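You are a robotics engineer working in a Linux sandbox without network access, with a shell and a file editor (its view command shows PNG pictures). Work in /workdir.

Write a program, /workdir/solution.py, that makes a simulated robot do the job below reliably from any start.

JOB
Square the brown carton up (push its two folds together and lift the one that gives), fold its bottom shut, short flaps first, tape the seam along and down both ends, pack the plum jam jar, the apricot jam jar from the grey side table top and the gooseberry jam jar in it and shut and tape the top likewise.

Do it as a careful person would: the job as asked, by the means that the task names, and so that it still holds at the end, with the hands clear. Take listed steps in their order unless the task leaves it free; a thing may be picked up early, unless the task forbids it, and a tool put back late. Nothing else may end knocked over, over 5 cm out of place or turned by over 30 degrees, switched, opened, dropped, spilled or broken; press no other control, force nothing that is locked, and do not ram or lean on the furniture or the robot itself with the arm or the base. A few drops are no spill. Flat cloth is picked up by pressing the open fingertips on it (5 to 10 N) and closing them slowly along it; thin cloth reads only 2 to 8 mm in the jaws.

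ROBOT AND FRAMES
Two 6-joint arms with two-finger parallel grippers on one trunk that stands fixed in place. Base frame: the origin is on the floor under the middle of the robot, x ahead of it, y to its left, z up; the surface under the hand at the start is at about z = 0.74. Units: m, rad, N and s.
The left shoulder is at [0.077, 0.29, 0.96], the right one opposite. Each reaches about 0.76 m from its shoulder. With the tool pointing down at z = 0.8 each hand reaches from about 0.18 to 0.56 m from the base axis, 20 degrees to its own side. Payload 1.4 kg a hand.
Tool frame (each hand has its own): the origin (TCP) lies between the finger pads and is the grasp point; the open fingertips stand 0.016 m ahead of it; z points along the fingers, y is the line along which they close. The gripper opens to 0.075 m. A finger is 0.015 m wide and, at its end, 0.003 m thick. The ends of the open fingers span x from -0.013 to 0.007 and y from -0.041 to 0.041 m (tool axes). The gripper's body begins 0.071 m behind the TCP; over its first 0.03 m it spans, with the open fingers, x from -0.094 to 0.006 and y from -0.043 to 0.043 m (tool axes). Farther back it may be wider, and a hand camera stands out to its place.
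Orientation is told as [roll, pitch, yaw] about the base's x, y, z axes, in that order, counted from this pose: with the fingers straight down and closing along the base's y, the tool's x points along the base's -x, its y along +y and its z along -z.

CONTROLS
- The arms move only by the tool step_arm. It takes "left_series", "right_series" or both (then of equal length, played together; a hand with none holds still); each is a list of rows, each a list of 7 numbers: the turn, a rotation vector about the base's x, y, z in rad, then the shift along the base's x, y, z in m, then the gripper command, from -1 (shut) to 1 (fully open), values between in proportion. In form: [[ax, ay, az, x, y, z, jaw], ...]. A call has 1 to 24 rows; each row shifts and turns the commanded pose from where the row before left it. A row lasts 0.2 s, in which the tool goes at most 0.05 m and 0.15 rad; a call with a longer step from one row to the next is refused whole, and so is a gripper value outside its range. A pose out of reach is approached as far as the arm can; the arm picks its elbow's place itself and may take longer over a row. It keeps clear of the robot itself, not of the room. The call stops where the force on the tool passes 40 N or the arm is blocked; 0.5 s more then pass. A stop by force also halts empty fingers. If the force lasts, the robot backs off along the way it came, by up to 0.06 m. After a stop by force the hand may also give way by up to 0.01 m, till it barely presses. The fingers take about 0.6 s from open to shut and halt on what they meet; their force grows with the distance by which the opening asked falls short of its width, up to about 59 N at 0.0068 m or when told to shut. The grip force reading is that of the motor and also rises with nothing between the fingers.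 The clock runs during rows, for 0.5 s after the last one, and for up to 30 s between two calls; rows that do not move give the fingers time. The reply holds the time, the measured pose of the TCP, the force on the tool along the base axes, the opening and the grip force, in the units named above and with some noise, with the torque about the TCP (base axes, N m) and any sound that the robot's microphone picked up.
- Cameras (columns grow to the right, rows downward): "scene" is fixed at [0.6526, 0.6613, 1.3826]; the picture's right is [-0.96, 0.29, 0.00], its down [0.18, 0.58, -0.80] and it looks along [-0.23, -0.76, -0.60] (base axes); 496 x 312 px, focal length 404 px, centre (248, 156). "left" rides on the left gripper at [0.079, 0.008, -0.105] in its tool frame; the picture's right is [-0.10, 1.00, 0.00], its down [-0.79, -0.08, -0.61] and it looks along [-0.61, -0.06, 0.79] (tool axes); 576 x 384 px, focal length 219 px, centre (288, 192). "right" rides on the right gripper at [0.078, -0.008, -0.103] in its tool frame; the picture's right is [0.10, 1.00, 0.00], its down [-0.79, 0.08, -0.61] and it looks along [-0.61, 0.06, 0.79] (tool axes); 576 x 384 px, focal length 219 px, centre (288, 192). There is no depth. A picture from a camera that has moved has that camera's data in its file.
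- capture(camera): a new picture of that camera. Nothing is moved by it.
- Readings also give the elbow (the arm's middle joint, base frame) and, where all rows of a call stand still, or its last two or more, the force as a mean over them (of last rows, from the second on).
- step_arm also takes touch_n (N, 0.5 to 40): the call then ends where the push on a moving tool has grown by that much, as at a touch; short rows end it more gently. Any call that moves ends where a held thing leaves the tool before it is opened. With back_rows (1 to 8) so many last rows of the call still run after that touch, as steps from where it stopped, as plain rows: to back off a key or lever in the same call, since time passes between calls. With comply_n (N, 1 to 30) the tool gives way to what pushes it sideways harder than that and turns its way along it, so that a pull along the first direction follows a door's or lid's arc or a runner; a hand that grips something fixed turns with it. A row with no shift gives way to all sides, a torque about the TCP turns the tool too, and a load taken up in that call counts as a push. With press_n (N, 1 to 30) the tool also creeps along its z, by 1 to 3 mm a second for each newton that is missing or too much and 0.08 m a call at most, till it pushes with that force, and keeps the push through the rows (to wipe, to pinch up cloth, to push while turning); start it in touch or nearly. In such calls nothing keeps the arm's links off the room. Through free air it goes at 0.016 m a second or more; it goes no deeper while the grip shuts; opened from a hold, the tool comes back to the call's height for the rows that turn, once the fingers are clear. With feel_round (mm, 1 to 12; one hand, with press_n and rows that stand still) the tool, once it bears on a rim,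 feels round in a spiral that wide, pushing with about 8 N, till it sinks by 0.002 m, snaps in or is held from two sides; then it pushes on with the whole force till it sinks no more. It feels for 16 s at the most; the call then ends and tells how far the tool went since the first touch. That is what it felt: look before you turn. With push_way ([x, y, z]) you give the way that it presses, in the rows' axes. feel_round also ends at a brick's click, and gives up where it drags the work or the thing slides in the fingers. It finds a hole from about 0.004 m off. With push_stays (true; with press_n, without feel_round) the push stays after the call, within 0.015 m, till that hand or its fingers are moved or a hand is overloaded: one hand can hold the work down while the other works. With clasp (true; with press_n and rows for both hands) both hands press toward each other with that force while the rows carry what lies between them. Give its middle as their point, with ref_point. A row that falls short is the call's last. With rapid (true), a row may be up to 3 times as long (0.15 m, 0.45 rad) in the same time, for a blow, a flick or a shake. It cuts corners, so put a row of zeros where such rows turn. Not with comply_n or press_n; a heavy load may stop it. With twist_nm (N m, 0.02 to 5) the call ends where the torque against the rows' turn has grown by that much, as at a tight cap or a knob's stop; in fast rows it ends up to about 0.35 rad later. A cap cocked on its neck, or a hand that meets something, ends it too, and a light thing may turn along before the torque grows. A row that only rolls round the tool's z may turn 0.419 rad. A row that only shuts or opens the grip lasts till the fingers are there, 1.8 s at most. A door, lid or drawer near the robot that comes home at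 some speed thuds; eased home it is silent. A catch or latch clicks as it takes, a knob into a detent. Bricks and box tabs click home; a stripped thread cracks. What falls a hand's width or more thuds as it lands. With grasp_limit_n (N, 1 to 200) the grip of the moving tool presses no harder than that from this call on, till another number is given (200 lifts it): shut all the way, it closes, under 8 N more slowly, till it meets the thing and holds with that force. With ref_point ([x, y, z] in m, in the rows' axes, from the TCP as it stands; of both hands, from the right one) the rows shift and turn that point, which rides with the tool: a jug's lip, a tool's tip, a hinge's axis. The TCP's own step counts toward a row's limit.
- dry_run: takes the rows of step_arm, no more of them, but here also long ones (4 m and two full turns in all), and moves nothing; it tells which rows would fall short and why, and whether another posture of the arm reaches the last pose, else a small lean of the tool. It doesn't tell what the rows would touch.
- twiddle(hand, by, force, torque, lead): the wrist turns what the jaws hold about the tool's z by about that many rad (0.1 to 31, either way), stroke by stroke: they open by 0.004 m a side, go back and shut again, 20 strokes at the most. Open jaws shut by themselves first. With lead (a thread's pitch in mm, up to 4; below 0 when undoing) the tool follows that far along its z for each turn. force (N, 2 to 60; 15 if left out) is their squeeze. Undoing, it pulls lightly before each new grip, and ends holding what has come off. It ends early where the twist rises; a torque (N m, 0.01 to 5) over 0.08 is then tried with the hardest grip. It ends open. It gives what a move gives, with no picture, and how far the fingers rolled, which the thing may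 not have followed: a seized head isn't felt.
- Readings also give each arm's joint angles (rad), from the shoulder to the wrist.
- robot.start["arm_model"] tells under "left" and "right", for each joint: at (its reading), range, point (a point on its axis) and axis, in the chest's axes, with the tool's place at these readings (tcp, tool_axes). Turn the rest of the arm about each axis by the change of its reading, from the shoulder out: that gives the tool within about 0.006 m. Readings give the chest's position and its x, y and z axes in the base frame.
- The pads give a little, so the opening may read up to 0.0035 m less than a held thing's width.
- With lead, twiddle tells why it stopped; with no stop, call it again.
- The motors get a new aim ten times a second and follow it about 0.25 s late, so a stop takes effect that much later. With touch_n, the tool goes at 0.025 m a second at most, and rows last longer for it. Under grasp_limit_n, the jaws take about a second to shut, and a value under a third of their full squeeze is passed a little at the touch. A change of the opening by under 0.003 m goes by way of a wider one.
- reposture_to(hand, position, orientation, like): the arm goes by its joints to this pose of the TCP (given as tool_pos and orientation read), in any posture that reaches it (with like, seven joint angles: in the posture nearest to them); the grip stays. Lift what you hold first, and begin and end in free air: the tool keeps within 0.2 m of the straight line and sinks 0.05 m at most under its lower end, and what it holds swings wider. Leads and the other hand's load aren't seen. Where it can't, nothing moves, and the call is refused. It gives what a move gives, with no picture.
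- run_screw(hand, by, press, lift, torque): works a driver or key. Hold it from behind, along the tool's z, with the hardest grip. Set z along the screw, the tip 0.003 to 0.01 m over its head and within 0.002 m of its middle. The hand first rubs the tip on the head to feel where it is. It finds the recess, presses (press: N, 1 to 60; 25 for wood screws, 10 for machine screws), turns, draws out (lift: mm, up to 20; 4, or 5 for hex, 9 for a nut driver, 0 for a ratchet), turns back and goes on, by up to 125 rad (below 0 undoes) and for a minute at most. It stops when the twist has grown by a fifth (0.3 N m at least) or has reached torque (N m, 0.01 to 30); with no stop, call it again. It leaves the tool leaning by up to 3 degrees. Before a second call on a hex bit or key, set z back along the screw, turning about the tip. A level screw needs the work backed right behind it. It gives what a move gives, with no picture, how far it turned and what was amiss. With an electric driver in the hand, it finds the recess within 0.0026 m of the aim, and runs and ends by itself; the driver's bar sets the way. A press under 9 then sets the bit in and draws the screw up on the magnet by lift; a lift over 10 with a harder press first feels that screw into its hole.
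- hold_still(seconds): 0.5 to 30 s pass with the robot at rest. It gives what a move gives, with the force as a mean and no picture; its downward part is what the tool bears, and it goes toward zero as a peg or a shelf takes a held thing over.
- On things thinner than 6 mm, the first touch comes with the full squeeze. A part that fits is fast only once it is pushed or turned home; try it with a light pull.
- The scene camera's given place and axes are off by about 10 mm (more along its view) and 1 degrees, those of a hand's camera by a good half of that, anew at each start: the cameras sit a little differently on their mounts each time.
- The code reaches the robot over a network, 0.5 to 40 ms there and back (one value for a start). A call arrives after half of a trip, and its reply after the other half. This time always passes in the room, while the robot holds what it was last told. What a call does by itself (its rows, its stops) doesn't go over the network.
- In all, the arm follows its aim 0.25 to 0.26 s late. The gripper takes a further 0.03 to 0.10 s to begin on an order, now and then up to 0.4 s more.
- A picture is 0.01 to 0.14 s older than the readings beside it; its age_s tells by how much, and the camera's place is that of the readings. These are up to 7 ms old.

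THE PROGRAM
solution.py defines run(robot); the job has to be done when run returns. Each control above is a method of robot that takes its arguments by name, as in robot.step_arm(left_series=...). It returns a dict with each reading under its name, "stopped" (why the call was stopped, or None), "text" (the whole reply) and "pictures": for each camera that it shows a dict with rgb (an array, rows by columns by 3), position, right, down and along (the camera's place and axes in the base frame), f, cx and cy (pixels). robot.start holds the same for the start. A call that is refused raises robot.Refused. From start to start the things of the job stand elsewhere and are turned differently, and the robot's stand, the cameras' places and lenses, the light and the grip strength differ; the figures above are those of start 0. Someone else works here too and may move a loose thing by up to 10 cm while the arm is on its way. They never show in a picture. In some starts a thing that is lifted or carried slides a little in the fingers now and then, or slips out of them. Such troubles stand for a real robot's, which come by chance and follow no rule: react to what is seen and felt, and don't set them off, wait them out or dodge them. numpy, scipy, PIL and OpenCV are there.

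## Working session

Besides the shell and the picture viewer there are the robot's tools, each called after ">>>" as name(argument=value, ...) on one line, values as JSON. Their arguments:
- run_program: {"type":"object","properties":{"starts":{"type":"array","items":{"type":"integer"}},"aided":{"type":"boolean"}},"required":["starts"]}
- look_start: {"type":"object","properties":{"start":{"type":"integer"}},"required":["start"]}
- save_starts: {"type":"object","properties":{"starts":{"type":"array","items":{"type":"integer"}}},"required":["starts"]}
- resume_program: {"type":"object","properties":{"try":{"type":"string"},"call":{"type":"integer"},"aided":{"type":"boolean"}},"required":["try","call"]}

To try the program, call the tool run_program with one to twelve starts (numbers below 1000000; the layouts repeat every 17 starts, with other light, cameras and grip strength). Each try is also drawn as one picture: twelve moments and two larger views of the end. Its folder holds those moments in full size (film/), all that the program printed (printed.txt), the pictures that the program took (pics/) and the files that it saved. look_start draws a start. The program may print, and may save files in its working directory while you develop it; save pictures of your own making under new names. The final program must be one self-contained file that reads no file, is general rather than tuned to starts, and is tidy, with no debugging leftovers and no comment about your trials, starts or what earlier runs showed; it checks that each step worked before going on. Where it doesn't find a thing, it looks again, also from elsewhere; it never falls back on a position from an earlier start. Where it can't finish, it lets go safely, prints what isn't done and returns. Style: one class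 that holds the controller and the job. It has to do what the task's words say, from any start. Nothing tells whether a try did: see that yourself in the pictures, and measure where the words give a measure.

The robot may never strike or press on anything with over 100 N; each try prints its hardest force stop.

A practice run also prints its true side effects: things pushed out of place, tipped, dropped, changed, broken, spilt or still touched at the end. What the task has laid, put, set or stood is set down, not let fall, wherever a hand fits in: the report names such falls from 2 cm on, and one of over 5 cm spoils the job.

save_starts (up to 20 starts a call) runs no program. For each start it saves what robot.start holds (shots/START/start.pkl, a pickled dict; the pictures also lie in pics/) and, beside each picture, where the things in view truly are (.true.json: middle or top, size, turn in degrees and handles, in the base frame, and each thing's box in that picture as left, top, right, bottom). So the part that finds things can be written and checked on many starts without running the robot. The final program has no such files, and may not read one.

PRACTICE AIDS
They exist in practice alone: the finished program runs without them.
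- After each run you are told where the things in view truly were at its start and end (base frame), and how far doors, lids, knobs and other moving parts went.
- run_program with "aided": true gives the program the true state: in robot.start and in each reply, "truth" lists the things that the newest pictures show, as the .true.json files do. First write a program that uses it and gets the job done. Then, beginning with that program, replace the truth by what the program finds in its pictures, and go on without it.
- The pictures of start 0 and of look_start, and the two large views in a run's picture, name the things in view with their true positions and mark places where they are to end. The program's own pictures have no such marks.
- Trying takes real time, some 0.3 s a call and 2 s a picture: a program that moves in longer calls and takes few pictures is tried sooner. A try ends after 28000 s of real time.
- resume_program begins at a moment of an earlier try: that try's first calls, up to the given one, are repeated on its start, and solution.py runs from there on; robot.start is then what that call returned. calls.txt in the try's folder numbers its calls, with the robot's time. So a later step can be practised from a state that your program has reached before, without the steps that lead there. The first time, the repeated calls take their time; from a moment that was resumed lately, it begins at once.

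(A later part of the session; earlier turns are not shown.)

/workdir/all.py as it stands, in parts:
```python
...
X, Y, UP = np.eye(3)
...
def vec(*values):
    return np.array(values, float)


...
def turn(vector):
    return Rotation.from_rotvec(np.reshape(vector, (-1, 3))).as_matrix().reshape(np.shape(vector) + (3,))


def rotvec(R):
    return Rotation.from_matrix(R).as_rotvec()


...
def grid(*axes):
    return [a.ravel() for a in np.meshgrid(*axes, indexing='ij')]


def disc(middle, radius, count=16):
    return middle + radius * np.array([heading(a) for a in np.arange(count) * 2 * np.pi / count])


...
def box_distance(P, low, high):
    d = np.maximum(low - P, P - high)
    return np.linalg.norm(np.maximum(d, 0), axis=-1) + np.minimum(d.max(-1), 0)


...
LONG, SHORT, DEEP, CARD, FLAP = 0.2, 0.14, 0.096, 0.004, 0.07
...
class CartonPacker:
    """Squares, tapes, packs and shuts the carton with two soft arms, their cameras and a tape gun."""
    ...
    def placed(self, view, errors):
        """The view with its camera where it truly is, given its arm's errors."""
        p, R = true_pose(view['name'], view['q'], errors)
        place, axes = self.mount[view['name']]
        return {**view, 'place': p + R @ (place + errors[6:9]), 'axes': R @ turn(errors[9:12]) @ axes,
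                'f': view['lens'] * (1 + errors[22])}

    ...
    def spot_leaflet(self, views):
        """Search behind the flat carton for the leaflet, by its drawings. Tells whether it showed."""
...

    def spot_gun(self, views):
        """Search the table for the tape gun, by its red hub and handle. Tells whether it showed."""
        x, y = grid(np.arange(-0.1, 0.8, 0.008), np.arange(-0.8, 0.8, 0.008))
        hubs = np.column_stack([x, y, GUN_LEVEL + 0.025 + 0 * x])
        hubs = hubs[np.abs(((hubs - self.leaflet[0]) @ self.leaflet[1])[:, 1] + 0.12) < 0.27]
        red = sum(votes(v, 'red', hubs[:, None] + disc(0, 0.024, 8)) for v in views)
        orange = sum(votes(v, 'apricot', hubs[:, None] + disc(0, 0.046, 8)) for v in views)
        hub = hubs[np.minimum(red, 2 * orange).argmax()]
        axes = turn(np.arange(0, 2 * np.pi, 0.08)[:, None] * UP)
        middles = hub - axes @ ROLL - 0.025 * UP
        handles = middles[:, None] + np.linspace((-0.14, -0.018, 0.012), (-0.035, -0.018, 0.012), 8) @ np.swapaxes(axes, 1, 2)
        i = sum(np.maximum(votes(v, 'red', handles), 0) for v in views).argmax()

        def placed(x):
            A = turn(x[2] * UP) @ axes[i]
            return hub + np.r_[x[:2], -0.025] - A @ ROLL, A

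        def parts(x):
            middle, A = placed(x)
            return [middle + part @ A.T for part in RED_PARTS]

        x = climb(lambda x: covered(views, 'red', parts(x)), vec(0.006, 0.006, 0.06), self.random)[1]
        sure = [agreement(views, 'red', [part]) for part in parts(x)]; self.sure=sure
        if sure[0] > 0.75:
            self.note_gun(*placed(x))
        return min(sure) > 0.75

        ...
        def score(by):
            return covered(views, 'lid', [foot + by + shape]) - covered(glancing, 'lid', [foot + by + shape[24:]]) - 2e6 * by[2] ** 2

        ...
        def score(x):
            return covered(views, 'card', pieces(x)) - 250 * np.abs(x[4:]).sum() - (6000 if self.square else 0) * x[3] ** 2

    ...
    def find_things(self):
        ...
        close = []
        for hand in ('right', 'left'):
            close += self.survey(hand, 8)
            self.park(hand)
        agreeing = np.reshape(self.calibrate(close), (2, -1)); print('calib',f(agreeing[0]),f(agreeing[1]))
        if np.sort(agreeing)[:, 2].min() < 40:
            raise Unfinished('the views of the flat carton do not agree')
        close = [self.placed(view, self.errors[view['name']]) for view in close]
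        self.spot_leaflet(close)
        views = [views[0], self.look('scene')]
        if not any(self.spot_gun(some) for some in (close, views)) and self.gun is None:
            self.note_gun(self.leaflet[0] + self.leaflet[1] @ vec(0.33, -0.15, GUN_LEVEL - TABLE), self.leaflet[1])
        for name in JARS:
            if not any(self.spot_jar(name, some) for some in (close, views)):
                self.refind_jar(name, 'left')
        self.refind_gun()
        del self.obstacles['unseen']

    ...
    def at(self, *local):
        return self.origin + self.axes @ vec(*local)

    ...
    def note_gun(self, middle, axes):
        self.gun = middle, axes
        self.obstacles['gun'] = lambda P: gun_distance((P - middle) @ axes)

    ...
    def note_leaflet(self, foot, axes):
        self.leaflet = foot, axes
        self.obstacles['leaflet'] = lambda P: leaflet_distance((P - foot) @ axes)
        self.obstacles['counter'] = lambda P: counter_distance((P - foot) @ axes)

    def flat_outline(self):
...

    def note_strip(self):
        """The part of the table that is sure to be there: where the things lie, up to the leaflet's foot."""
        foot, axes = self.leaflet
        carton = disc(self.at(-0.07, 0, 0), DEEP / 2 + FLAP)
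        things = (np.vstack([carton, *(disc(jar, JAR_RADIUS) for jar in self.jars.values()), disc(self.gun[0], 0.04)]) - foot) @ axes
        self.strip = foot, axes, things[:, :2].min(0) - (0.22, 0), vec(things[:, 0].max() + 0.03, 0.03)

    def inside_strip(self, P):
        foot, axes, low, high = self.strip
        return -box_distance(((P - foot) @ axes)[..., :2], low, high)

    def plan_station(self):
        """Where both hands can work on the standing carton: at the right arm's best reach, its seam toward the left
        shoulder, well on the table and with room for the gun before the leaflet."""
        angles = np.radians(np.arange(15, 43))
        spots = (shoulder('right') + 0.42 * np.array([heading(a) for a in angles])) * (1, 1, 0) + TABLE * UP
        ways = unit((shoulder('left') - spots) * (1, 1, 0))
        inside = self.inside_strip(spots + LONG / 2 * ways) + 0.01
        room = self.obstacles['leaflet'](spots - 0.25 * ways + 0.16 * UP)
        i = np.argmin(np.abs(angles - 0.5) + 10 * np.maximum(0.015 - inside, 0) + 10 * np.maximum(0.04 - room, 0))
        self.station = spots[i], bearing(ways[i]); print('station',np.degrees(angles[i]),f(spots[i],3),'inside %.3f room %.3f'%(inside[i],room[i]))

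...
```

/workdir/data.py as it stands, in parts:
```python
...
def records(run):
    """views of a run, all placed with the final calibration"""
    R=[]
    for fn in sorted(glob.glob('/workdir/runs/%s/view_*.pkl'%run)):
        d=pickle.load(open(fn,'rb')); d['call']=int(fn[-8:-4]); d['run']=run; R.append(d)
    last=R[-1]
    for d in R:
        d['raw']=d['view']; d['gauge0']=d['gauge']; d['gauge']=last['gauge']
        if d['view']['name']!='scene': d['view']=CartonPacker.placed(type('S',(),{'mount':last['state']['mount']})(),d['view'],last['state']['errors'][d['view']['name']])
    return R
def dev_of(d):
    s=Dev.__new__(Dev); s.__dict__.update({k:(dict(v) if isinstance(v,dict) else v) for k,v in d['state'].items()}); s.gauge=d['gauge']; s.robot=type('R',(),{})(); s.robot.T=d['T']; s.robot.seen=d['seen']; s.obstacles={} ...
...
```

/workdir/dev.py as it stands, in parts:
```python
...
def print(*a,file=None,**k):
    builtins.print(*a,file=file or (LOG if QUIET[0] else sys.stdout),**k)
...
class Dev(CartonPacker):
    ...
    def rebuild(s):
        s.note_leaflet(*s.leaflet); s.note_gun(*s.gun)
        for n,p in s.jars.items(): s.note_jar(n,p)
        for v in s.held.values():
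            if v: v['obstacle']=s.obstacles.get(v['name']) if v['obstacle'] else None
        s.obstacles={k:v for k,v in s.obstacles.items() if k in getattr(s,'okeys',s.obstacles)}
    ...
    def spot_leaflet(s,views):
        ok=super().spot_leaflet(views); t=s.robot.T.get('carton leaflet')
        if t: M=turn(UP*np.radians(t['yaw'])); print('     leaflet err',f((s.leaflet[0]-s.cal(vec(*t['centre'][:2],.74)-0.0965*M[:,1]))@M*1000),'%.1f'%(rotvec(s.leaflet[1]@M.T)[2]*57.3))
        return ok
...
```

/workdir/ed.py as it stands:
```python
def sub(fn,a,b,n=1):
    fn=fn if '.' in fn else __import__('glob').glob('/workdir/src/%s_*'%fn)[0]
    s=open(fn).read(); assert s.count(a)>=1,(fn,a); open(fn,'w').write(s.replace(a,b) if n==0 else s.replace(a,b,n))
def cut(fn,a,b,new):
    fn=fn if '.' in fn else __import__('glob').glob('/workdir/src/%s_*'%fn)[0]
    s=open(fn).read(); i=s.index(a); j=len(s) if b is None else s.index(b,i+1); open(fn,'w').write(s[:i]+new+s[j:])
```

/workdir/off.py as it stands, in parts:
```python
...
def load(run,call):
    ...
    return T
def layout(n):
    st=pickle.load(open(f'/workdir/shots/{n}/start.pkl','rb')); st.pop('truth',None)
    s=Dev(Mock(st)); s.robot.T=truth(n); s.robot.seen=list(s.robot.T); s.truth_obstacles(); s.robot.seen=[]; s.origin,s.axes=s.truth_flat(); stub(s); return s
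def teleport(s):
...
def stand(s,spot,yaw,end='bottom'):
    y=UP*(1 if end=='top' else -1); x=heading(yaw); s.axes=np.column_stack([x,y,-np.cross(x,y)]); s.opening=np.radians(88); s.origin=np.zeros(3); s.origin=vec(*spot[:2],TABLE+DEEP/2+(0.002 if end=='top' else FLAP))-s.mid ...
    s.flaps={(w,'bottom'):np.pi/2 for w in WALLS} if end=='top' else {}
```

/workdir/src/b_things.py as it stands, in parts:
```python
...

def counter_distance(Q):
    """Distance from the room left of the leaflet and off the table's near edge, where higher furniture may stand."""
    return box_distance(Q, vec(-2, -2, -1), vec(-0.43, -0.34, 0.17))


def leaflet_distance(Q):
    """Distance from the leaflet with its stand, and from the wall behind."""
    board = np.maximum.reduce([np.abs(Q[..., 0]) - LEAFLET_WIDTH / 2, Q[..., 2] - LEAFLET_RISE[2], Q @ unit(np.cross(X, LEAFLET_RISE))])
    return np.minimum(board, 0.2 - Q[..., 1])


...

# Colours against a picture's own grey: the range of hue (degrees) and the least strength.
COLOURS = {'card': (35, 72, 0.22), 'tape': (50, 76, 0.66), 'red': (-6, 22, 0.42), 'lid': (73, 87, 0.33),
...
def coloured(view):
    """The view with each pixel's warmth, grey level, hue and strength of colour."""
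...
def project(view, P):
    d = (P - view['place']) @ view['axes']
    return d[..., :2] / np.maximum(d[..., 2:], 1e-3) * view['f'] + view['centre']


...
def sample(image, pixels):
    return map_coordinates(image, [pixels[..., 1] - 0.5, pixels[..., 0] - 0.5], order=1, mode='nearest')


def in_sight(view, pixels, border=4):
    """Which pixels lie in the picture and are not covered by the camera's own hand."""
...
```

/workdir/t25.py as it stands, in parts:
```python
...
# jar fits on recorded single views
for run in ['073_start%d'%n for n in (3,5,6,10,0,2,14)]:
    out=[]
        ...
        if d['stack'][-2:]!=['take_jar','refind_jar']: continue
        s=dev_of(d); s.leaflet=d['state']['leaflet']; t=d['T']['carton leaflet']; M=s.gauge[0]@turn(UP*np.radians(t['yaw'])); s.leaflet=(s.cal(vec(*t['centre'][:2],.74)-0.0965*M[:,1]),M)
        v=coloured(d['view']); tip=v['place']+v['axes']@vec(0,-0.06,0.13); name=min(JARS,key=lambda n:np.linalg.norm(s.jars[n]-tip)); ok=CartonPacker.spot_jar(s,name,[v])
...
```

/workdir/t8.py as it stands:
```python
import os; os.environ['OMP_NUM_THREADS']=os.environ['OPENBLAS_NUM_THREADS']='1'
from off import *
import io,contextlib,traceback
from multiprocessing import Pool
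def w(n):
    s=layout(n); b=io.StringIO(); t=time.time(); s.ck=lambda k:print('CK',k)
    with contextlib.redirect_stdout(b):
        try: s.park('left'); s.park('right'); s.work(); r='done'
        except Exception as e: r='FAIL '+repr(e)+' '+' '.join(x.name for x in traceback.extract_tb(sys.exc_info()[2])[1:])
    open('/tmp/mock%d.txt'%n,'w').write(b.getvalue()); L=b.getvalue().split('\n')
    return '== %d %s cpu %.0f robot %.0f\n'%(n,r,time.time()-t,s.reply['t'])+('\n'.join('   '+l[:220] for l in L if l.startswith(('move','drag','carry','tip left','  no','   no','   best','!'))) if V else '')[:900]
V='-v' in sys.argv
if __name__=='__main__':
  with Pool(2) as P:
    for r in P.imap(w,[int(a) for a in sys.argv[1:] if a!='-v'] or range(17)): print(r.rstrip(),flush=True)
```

View /workdir/v/m.png

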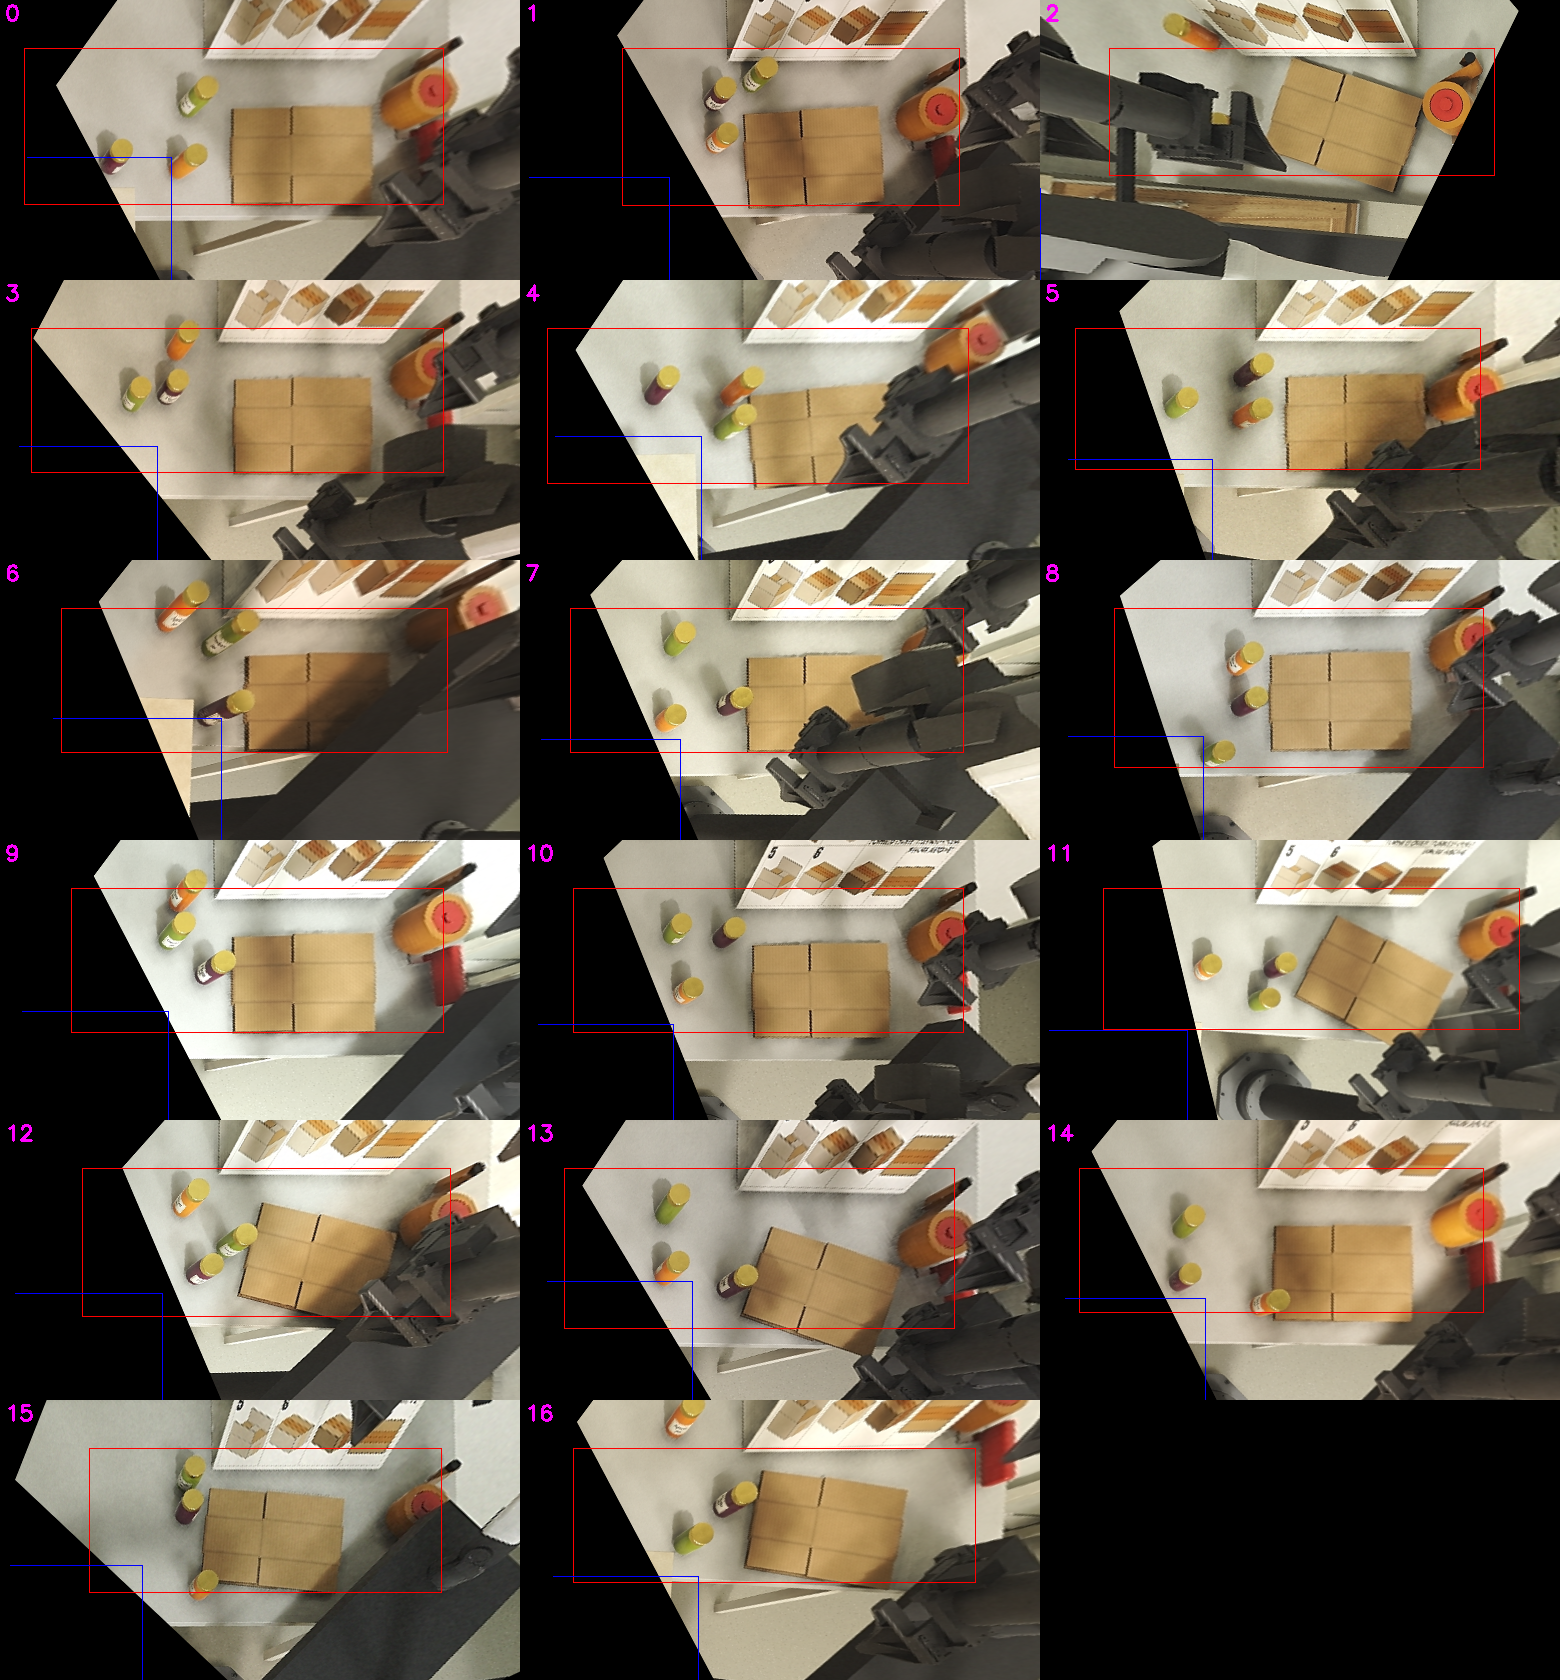

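```bash
cd /workdir; cat > t27.py <<'E'
from data import *
def edge(s,views):
    foot,axes=s.leaflet
    depth,angle=grid(np.arange(0.24,0.5,0.002),np.arange(-0.1,0.101,0.01)); x=np.linspace(-0.45,0.3,50)
    lines=foot+x[:,None]*axes[:,0]+(angle[:,None]*x-depth[:,None])[...,None]*axes[:,1]; score=0
    for v in views:
        pixels=np.array([project(v,lines+k*axes[:,1]) for k in (-0.003,0.003)]); grey=sample(v['grey'],pixels)
        plain=(in_sight(v,pixels)&(grey>50)&(sample(v['strength'],pixels)<0.25)).all(0)
        score+=(plain*np.minimum(np.abs(np.log(grey[0]+1)-np.log(grey[1]+1)),0.1)).mean(1)
    i=score.argmax(); return depth[i],angle[i],score[i],score[np.abs(depth-depth[i])>0.025].max(),np.median(score)
ims=[]
for run in ['073_start%d'%n for n in (0,2,3,5,6,10,11,14)]+['072_start4']:
    R=[pickle.load(open(fn,'rb')) for fn in sorted(glob.glob('runs/%s/view_*.pkl'%run))[:22]]
    V=[d for d in R if 'survey' in d['stack']][:16]; last=R[-1]; s=dev_of(last); s.flaps={}
    views=[coloured(s.placed(d['view'],s.errors[d['view']['name']])) for d in V]
    s.origin,s.axes=V[0]['state']['origin'],V[0]['state']['axes']; CartonPacker.spot_leaflet(s,views)
    t=last['T']['carton leaflet']; M=s.gauge[0]@turn(UP*np.radians(t['yaw'])); t0=time.time(); e=edge(s,views)
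    P(run,f(np.array(e),3),'%.1fs'%(time.time()-t0),'leaflet err',f((s.leaflet[0]-s.cal(vec(*t['centre'][:2],.74)-0.0965*M[:,1]))@M*1000),'%.1f'%(rotvec(s.leaflet[1]@M.T)[2]*57.3))
    foot,A=s.leaflet; x,y=np.meshgrid(np.arange(-0.75,0.55,0.0025),np.arange(0.05,-0.6,-0.0025)); L=[]
    for v in views:
        px=project(v,foot+np.dstack([x,y,0*x])@A.T).astype(np.float32); im=cv2.remap(v['rgb'],px[...,0],px[...,1],1).astype(float); im[~in_sight(v,px)|(im.mean(2)<60)]=np.nan; L.append(im)
    im=np.nan_to_num(np.nanmedian(L,0)).astype(np.uint8); T=lambda x,y:(int((x+0.75)/0.0025),int((0.05-y)/0.0025))
    for a,b in ((-0.75,-0.6),(0.45,0.55)): cv2.line(im,T(a,e[1]*a-e[0]),T(b,e[1]*b-e[0]),(255,0,0),1)
    cv2.putText(im,run[9:],(5,20),0,0.7,(255,0,255),2); ims.append(im)
cv2.imwrite('v/m.png',np.vstack([np.hstack(ims[i:i+3]) for i in range(0,9,3)])[...,::-1])
E
python3 t27.py 2>&1 | grep -v Warn
```

```text
  im=np.nan_to_num(np.nanmedian(L,0)).astype(np.uint8); T=lambda x,y:(int((x+0.75)/0.0025),int((0.05-y)/0.0025))
073_start0 (0.390,0.000,0.426,0.177,0.051) 1.0s leaflet err (1,4,0) 0.4
073_start2 (0.318,-0.050,0.335,0.326,0.052) 1.0s leaflet err (5,0,0) -0.4
073_start3 (0.338,-0.040,0.275,0.273,0.042) 1.0s leaflet err (-5,-4,0) -0.3
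073_start5 (0.364,-0.010,0.251,0.195,0.032) 1.0s leaflet err (-5,-2,0) -0.2
073_start6 (0.318,-0.070,0.141,0.123,0.066) 0.9s leaflet err (1,-5,0) 2.7
073_start10 (0.388,0.000,0.371,0.301,0.043) 0.9s leaflet err (0,1,0) -0.3
073_start11 (0.338,-0.080,0.349,0.111,0.058) 1.0s leaflet err (0,-4,0) 0.7
073_start14 (0.380,-0.020,0.328,0.282,0.061) 1.0s leaflet err (2,-6,0) 1.2
072_start4 (0.392,-0.050,0.137,0.124,0.047) 0.9s leaflet err (2,0,0) -2.0
```

View /workdir/v/m.png

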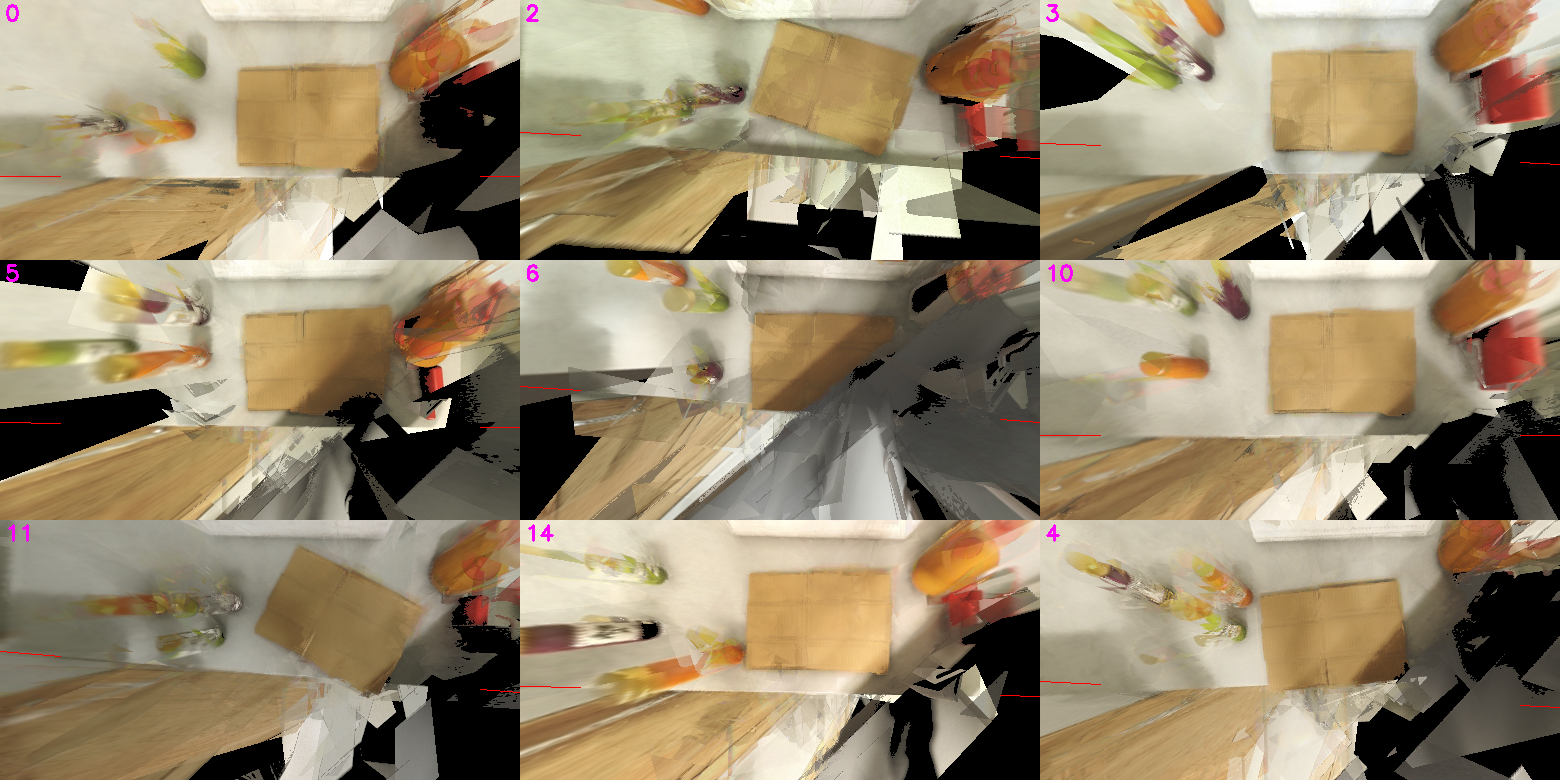

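```bash
cd /workdir; python3 - <<'E'
from ed import *
cut('t27.py',"        pixels=np.array","    i=score.argmax()","""        inner,outer=(project(v,lines+k*axes[:,1]) for k in (0.003,-0.003))
        grey=[sample(v['grey'],p) for p in (inner,outer)]; strength=[sample(v['strength'],p) for p in (inner,outer)]
        plain=in_sight(v,inner)&in_sight(v,outer)&(grey[0]>80)&(strength[0]<0.16)&(grey[1]>55)
        score+=(plain*np.minimum(np.abs(np.log((grey[0]+1)/(grey[1]+1)))+strength[1]-strength[0],0.2)).mean(1)
""")
E
python3 t27.py 2>&1 | grep -v "Warn\|nanmed"
```

```text
073_start0 (0.394,0.000,0.685,0.256,0.046) 1.1s leaflet err (1,4,0) 0.4
073_start2 (0.316,-0.070,0.584,0.562,0.055) 1.0s leaflet err (5,0,0) -0.4
073_start3 (0.382,0.010,0.517,0.264,0.039) 1.0s leaflet err (-5,-4,0) -0.3
073_start5 (0.368,-0.020,0.410,0.152,0.026) 1.0s leaflet err (-5,-2,0) -0.2
073_start6 (0.324,-0.080,0.251,0.112,0.048) 0.9s leaflet err (1,-5,0) 2.7
073_start10 (0.390,0.010,0.723,0.338,0.042) 0.9s leaflet err (0,1,0) -0.3
073_start11 (0.342,-0.080,0.629,0.177,0.052) 1.0s leaflet err (0,-4,0) 0.7
073_start14 (0.384,-0.020,0.657,0.234,0.063) 0.9s leaflet err (2,-6,0) 1.2
072_start4 (0.360,0.030,0.270,0.177,0.040) 0.9s leaflet err (2,0,0) -2.0
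```

```bash
cd /workdir; python3 - <<'E'
from ed import *
sub('ca',"    def spot_gun(self",'''    def spot_edge(self, views):
        """Find the table's near edge: the line before the leaflet at which the pale top ends in most views."""
        foot, axes = self.leaflet
        depth, slope = grid(np.arange(0.26, 0.46, 0.002), np.arange(-0.1, 0.101, 0.01))
        x, score = np.linspace(-0.45, 0.3, 50), 0
        lines = foot + x[:, None] * axes[:, 0] + (slope[:, None] * x - depth[:, None])[..., None] * axes[:, 1]
        for view in views:
            pixels = np.array([project(view, lines + side * axes[:, 1]) for side in (0.003, -0.003)])
            grey, strength = sample(view['grey'], pixels) + 1, sample(view['strength'], pixels)
            plain = in_sight(view, pixels).all(0) & (grey[0] > 80) & (grey[1] > 55) & (strength[0] < 0.16)
            score += (plain * np.minimum(np.abs(np.log(grey[0] / grey[1])) + strength[1] - strength[0], 0.2)).mean(1)
        i = score.argmax(); print('edge %.3f %.2f %.2f'%(depth[i],slope[i],score[i]))
        self.note_edge(foot - depth[i] * axes[:, 1], turn(slope[i] * UP) @ axes)

    def spot_gun(self''')
sub('ca',"        self.spot_leaflet(close)\n","        self.spot_leaflet(close)\n        self.spot_edge(close)\n")
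sub('h',"""        self.obstacles['counter'] = lambda P: counter_distance((P - foot) @ axes)
""","""        self.note_edge(foot - 0.3 * axes[:, 1], axes)

    def note_edge(self, origin, axes):
        self.edge = origin, axes
        self.obstacles['counter'] = lambda P: counter_distance((P - origin) @ axes)
""")
cut('h',"    def note_strip","    def inside_strip",'''    def note_strip(self):
        """The part of the table that is sure to be there: about where the things lie, from its edge to the leaflet's foot."""
        origin, axes = self.edge
        carton = disc(self.at(-0.07, 0, 0), DEEP / 2 + FLAP)
        things = ((np.vstack([carton, *self.jars.values(), self.gun[0]]) - origin) @ axes)[:, :2]
        low = np.maximum(things.min(0) - (0.25, 0.04), (-1, 0.003))
        self.strip = origin, axes, low, vec(things[:, 0].max() + 0.07, (self.leaflet[0] - origin) @ axes[:, 1] + 0.03)

''')
sub('h',"LONG / 2 * ways) + 0.01","LONG / 2 * ways)")
cut('b',"def counter_distance","def leaflet_distance",'''def counter_distance(Q):
    """Distance from the room off the table's near edge and left of the leaflet, where higher furniture may stand.
    Q counts from the point of the edge that lies before the leaflet."""
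    return box_distance(Q, vec(-2, -2, -1), vec(-0.4, 0.01, 0.168))


''')
sub('dev.py',"s.note_leaflet(*s.leaflet); s.note_gun(*s.gun)","e=s.edge; s.note_leaflet(*s.leaflet); s.note_edge(*e); s.note_gun(*s.gun)")
sub('off.py',"s.robot.seen=[]; s.origin","s.robot.seen=[]; s.note_edge(s.leaflet[0]-EDGE[n]*s.leaflet[1][:,1],turn(UP*np.radians(-89 if n==2 else -135))); s.origin")
sub('off.py',"def layout(n)","EDGE=[.394,.385,.316,.382,.36,.368,.324,.39,.385,.39,.39,.342,.345,.41,.384,.40,.315]\ndef layout(n)")
E
sed -i "s/if V else '')\[:900\]/if V else '')[:700]/" t8.py; sed -i "s/('move','drag','carry','tip left',/('move',/" t8.py
time python3 t8.py 2>&1; grep -h "^!\|station" /tmp/mock*.txt | cut -c1-120
```

```text
== 0 done cpu 37 robot 937
== 1 done cpu 36 robot 963
== 2 done cpu 37 robot 985
== 3 done cpu 36 robot 933
== 4 done cpu 45 robot 980
== 5 FAIL Unfinished('a long wall is out of reach') work persist <lambda> stand_at_station turn_over choose cpu 22 robot 549
== 6 FAIL Unfinished('the jars could not be cleared away') work persist square_up place_flat clear_jars cpu 7 robot 122
== 7 done cpu 44 robot 975
== 8 done cpu 39 robot 986
== 9 done cpu 38 robot 889
== 10 done cpu 35 robot 961
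== 11 FAIL Unfinished('the jars could not be cleared away') work persist square_up place_flat clear_jars cpu 8 robot 136
== 12 done cpu 39 robot 970
== 13 done cpu 37 robot 959
== 14 done cpu 38 robot 946
== 15 done cpu 40 robot 967
== 16 FAIL Unfinished('a long wall is out of reach') work persist <lambda> stand_at_station turn_over choose cpu 20 robot 529
station 29.000000000000004 (0.427,-0.096,0.740) inside 0.034 room 0.089
station 23.0 (0.447,-0.136,0.740) inside 0.017 room 0.096
station 14.999999999999998 (0.466,-0.191,0.740) inside 0.008 room 0.095
station 29.000000000000004 (0.427,-0.096,0.740) inside 0.025 room 0.054
!37 the jars could not be cleared away @clear_jars<place_flat<square_up
!43 the jars could not be cleared away @clear_jars<place_flat<square_up
!49 the jars could not be cleared away @clear_jars<place_flat<square_up
!55 the jars could not be cleared away @clear_jars<place_flat<square_up
!61 the jars could not be cleared away @clear_jars<place_flat<square_up
station 29.999999999999996 (0.424,-0.090,0.740) inside 0.039 room 0.041
station 19.0 (0.457,-0.163,0.740) inside 0.019 room 0.117
station 21.0 (0.452,-0.149,0.740) inside 0.019 room 0.086
station 29.000000000000004 (0.427,-0.096,0.740) inside 0.040 room 0.047
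station 16.0 (0.464,-0.184,0.740) inside 0.006 room 0.037
!217 a long wall is out of reach @choose<turn_over<stand_at_station
!223 a long wall is out of reach @choose<turn_over<stand_at_station
!229 a long wall is out of reach @choose<turn_over<stand_at_station
station 29.000000000000004 (0.427,-0.096,0.740) inside 0.083 room 0.160
station 14.999999999999998 (0.466,-0.191,0.740) inside 0.008 room 0.095
station 33.0 (0.412,-0.071,0.740) inside 0.057 room 0.042
station 23.0 (0.447,-0.136,0.740) inside 0.018 room 0.077
!230 a long wall is out of reach @choose<turn_over<stand_at_station
!236 a long wall is out of reach @choose<turn_over<stand_at_station
!242 a long wall is out of reach @choose<turn_over<stand_at_station
station 37.0 (0.395,-0.047,0.740) inside 0.018 room 0.036
!36 the jars could not be cleared away @clear_jars<place_flat<square_up
!42 the jars could not be cleared away @clear_jars<place_flat<square_up
!48 the jars could not be cleared away @clear_jars<place_flat<square_up
!54 the jars could not be cleared away @clear_jars<place_flat<square_up
!60 the jars could not be cleared away @clear_jars<place_flat<square_up
station 29.000000000000004 (0.427,-0.096,0.740) inside 0.064 room 0.047
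station 23.0 (0.447,-0.136,0.740) inside 0.016 room 0.097
station 21.0 (0.452,-0.149,0.740) inside 0.019 room 0.085
real	4m48.662s
user	8m46.353s
sys	0m22.441s
```

```bash
cd /workdir; cat > t28.py <<'E'
from data import *
import warnings; warnings.simplefilter('ignore')
def setup(run):
    R=[pickle.load(open(fn,'rb')) for fn in sorted(glob.glob('runs/%s/view_*.pkl'%run))[:22]]
    V=[d for d in R if 'survey' in d['stack']][:16]; last=R[-1]; s=dev_of(last); s.flaps={}
    views=[coloured(s.placed(d['view'],s.errors[d['view']['name']])) for d in V]
    s.origin,s.axes=V[0]['state']['origin'],V[0]['state']['axes']; CartonPacker.spot_leaflet(s,views); s.spot_edge(views); return s,views
RUNS=['073_start%d'%n for n in (0,2,3,5,6,10,11,14)]+['072_start4']
if __name__=='__main__':
  ims=[]
  for run in RUNS:
    s,views=setup(run)
    foot,A=s.edge; x,y=np.meshgrid(np.arange(-0.9,-0.2,0.002),np.arange(0.1,-0.4,-0.002)); L=[]
    for v in views:
        px=project(v,foot+np.dstack([x,y,0*x+0.16])@A.T).astype(np.float32); im=cv2.remap(v['rgb'],px[...,0],px[...,1],1).astype(float); im[~in_sight(v,px)|(im.mean(2)<60)|(v['place'][2]<0.93)]=np.nan; L.append(im)
    n=np.isfinite(np.array(L)[:,:,225,0]).sum(0); P(run,n[[60,100,150]],[round(v['place'][2],2) for v in views])
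    im=np.nan_to_num(np.nanmedian(L,0)).astype(np.uint8); T=lambda x,y:(int((x+0.9)/0.002),int((0.1-y)/0.002))
    cv2.polylines(im,[np.int32([T(-0.4,-0.4),T(-0.4,0.01),T(-0.9,0.01)])],False,(0,0,255),1)
    cv2.putText(im,run[9:],(5,20),0,0.7,(255,0,255),2); ims.append(im)
  cv2.imwrite('v/m.png',np.vstack([np.hstack(ims[i:i+3]) for i in range(0,9,3)])[...,::-1])
E
python3 t28.py 2>&1 | sed 's/np.float64//g; s/[()]//g'
```

```text
073_start0 [3 3 1] [0.99, 1.01, 0.89, 0.93, 0.99, 0.96, 1.01, 1.06, 0.94, 1.05, 0.91, 0.95, 0.96, 0.92, 0.95, 1.02]
073_start2 [1 0 0] [0.92, 1.01, 0.93, 0.97, 1.03, 0.97, 0.96, 1.01, 0.98, 0.96, 1.01, 0.94, 0.97, 0.93, 0.93, 0.97]
073_start3 [1 1 1] [0.92, 1.06, 0.98, 1.01, 0.92, 0.91, 0.99, 1.03, 0.99, 1.01, 1.05, 0.91, 0.89, 0.95, 0.94, 0.96]
073_start5 [0 0 0] [0.93, 0.92, 1.03, 1.04, 1.0, 1.07, 0.93, 1.03, 0.94, 0.92, 0.91, 0.94, 0.95, 0.96, 0.98, 0.96]
073_start6 [0 0 2] [1.0, 0.98, 0.97, 1.04, 0.97, 1.03, 0.96, 0.95, 0.97, 1.03, 0.93, 0.93, 0.96, 1.02, 1.08, 1.06]
073_start10 [1 1 2] [0.92, 1.02, 0.98, 0.93, 0.99, 0.99, 0.92, 0.99, 0.99, 0.95, 0.97, 0.97, 0.95, 0.95, 0.93, 0.96]
073_start11 [2 2 1] [0.99, 1.03, 1.0, 0.94, 0.99, 0.95, 0.94, 1.02, 0.97, 0.93, 0.91, 0.93, 0.92, 0.92, 0.94, 0.99]
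073_start14 [0 0 0] [0.9, 0.88, 1.02, 1.01, 1.01, 1.0, 1.0, 0.98, 0.97, 1.05, 0.94, 0.96, 1.05, 0.95, 0.97, 1.01]
072_start4 [1 1 1] [0.99, 0.91, 1.07, 0.93, 1.05, 0.97, 0.95, 1.03, 0.95, 1.09, 0.95, 0.95, 0.97, 1.07, 1.01, 0.99]
```

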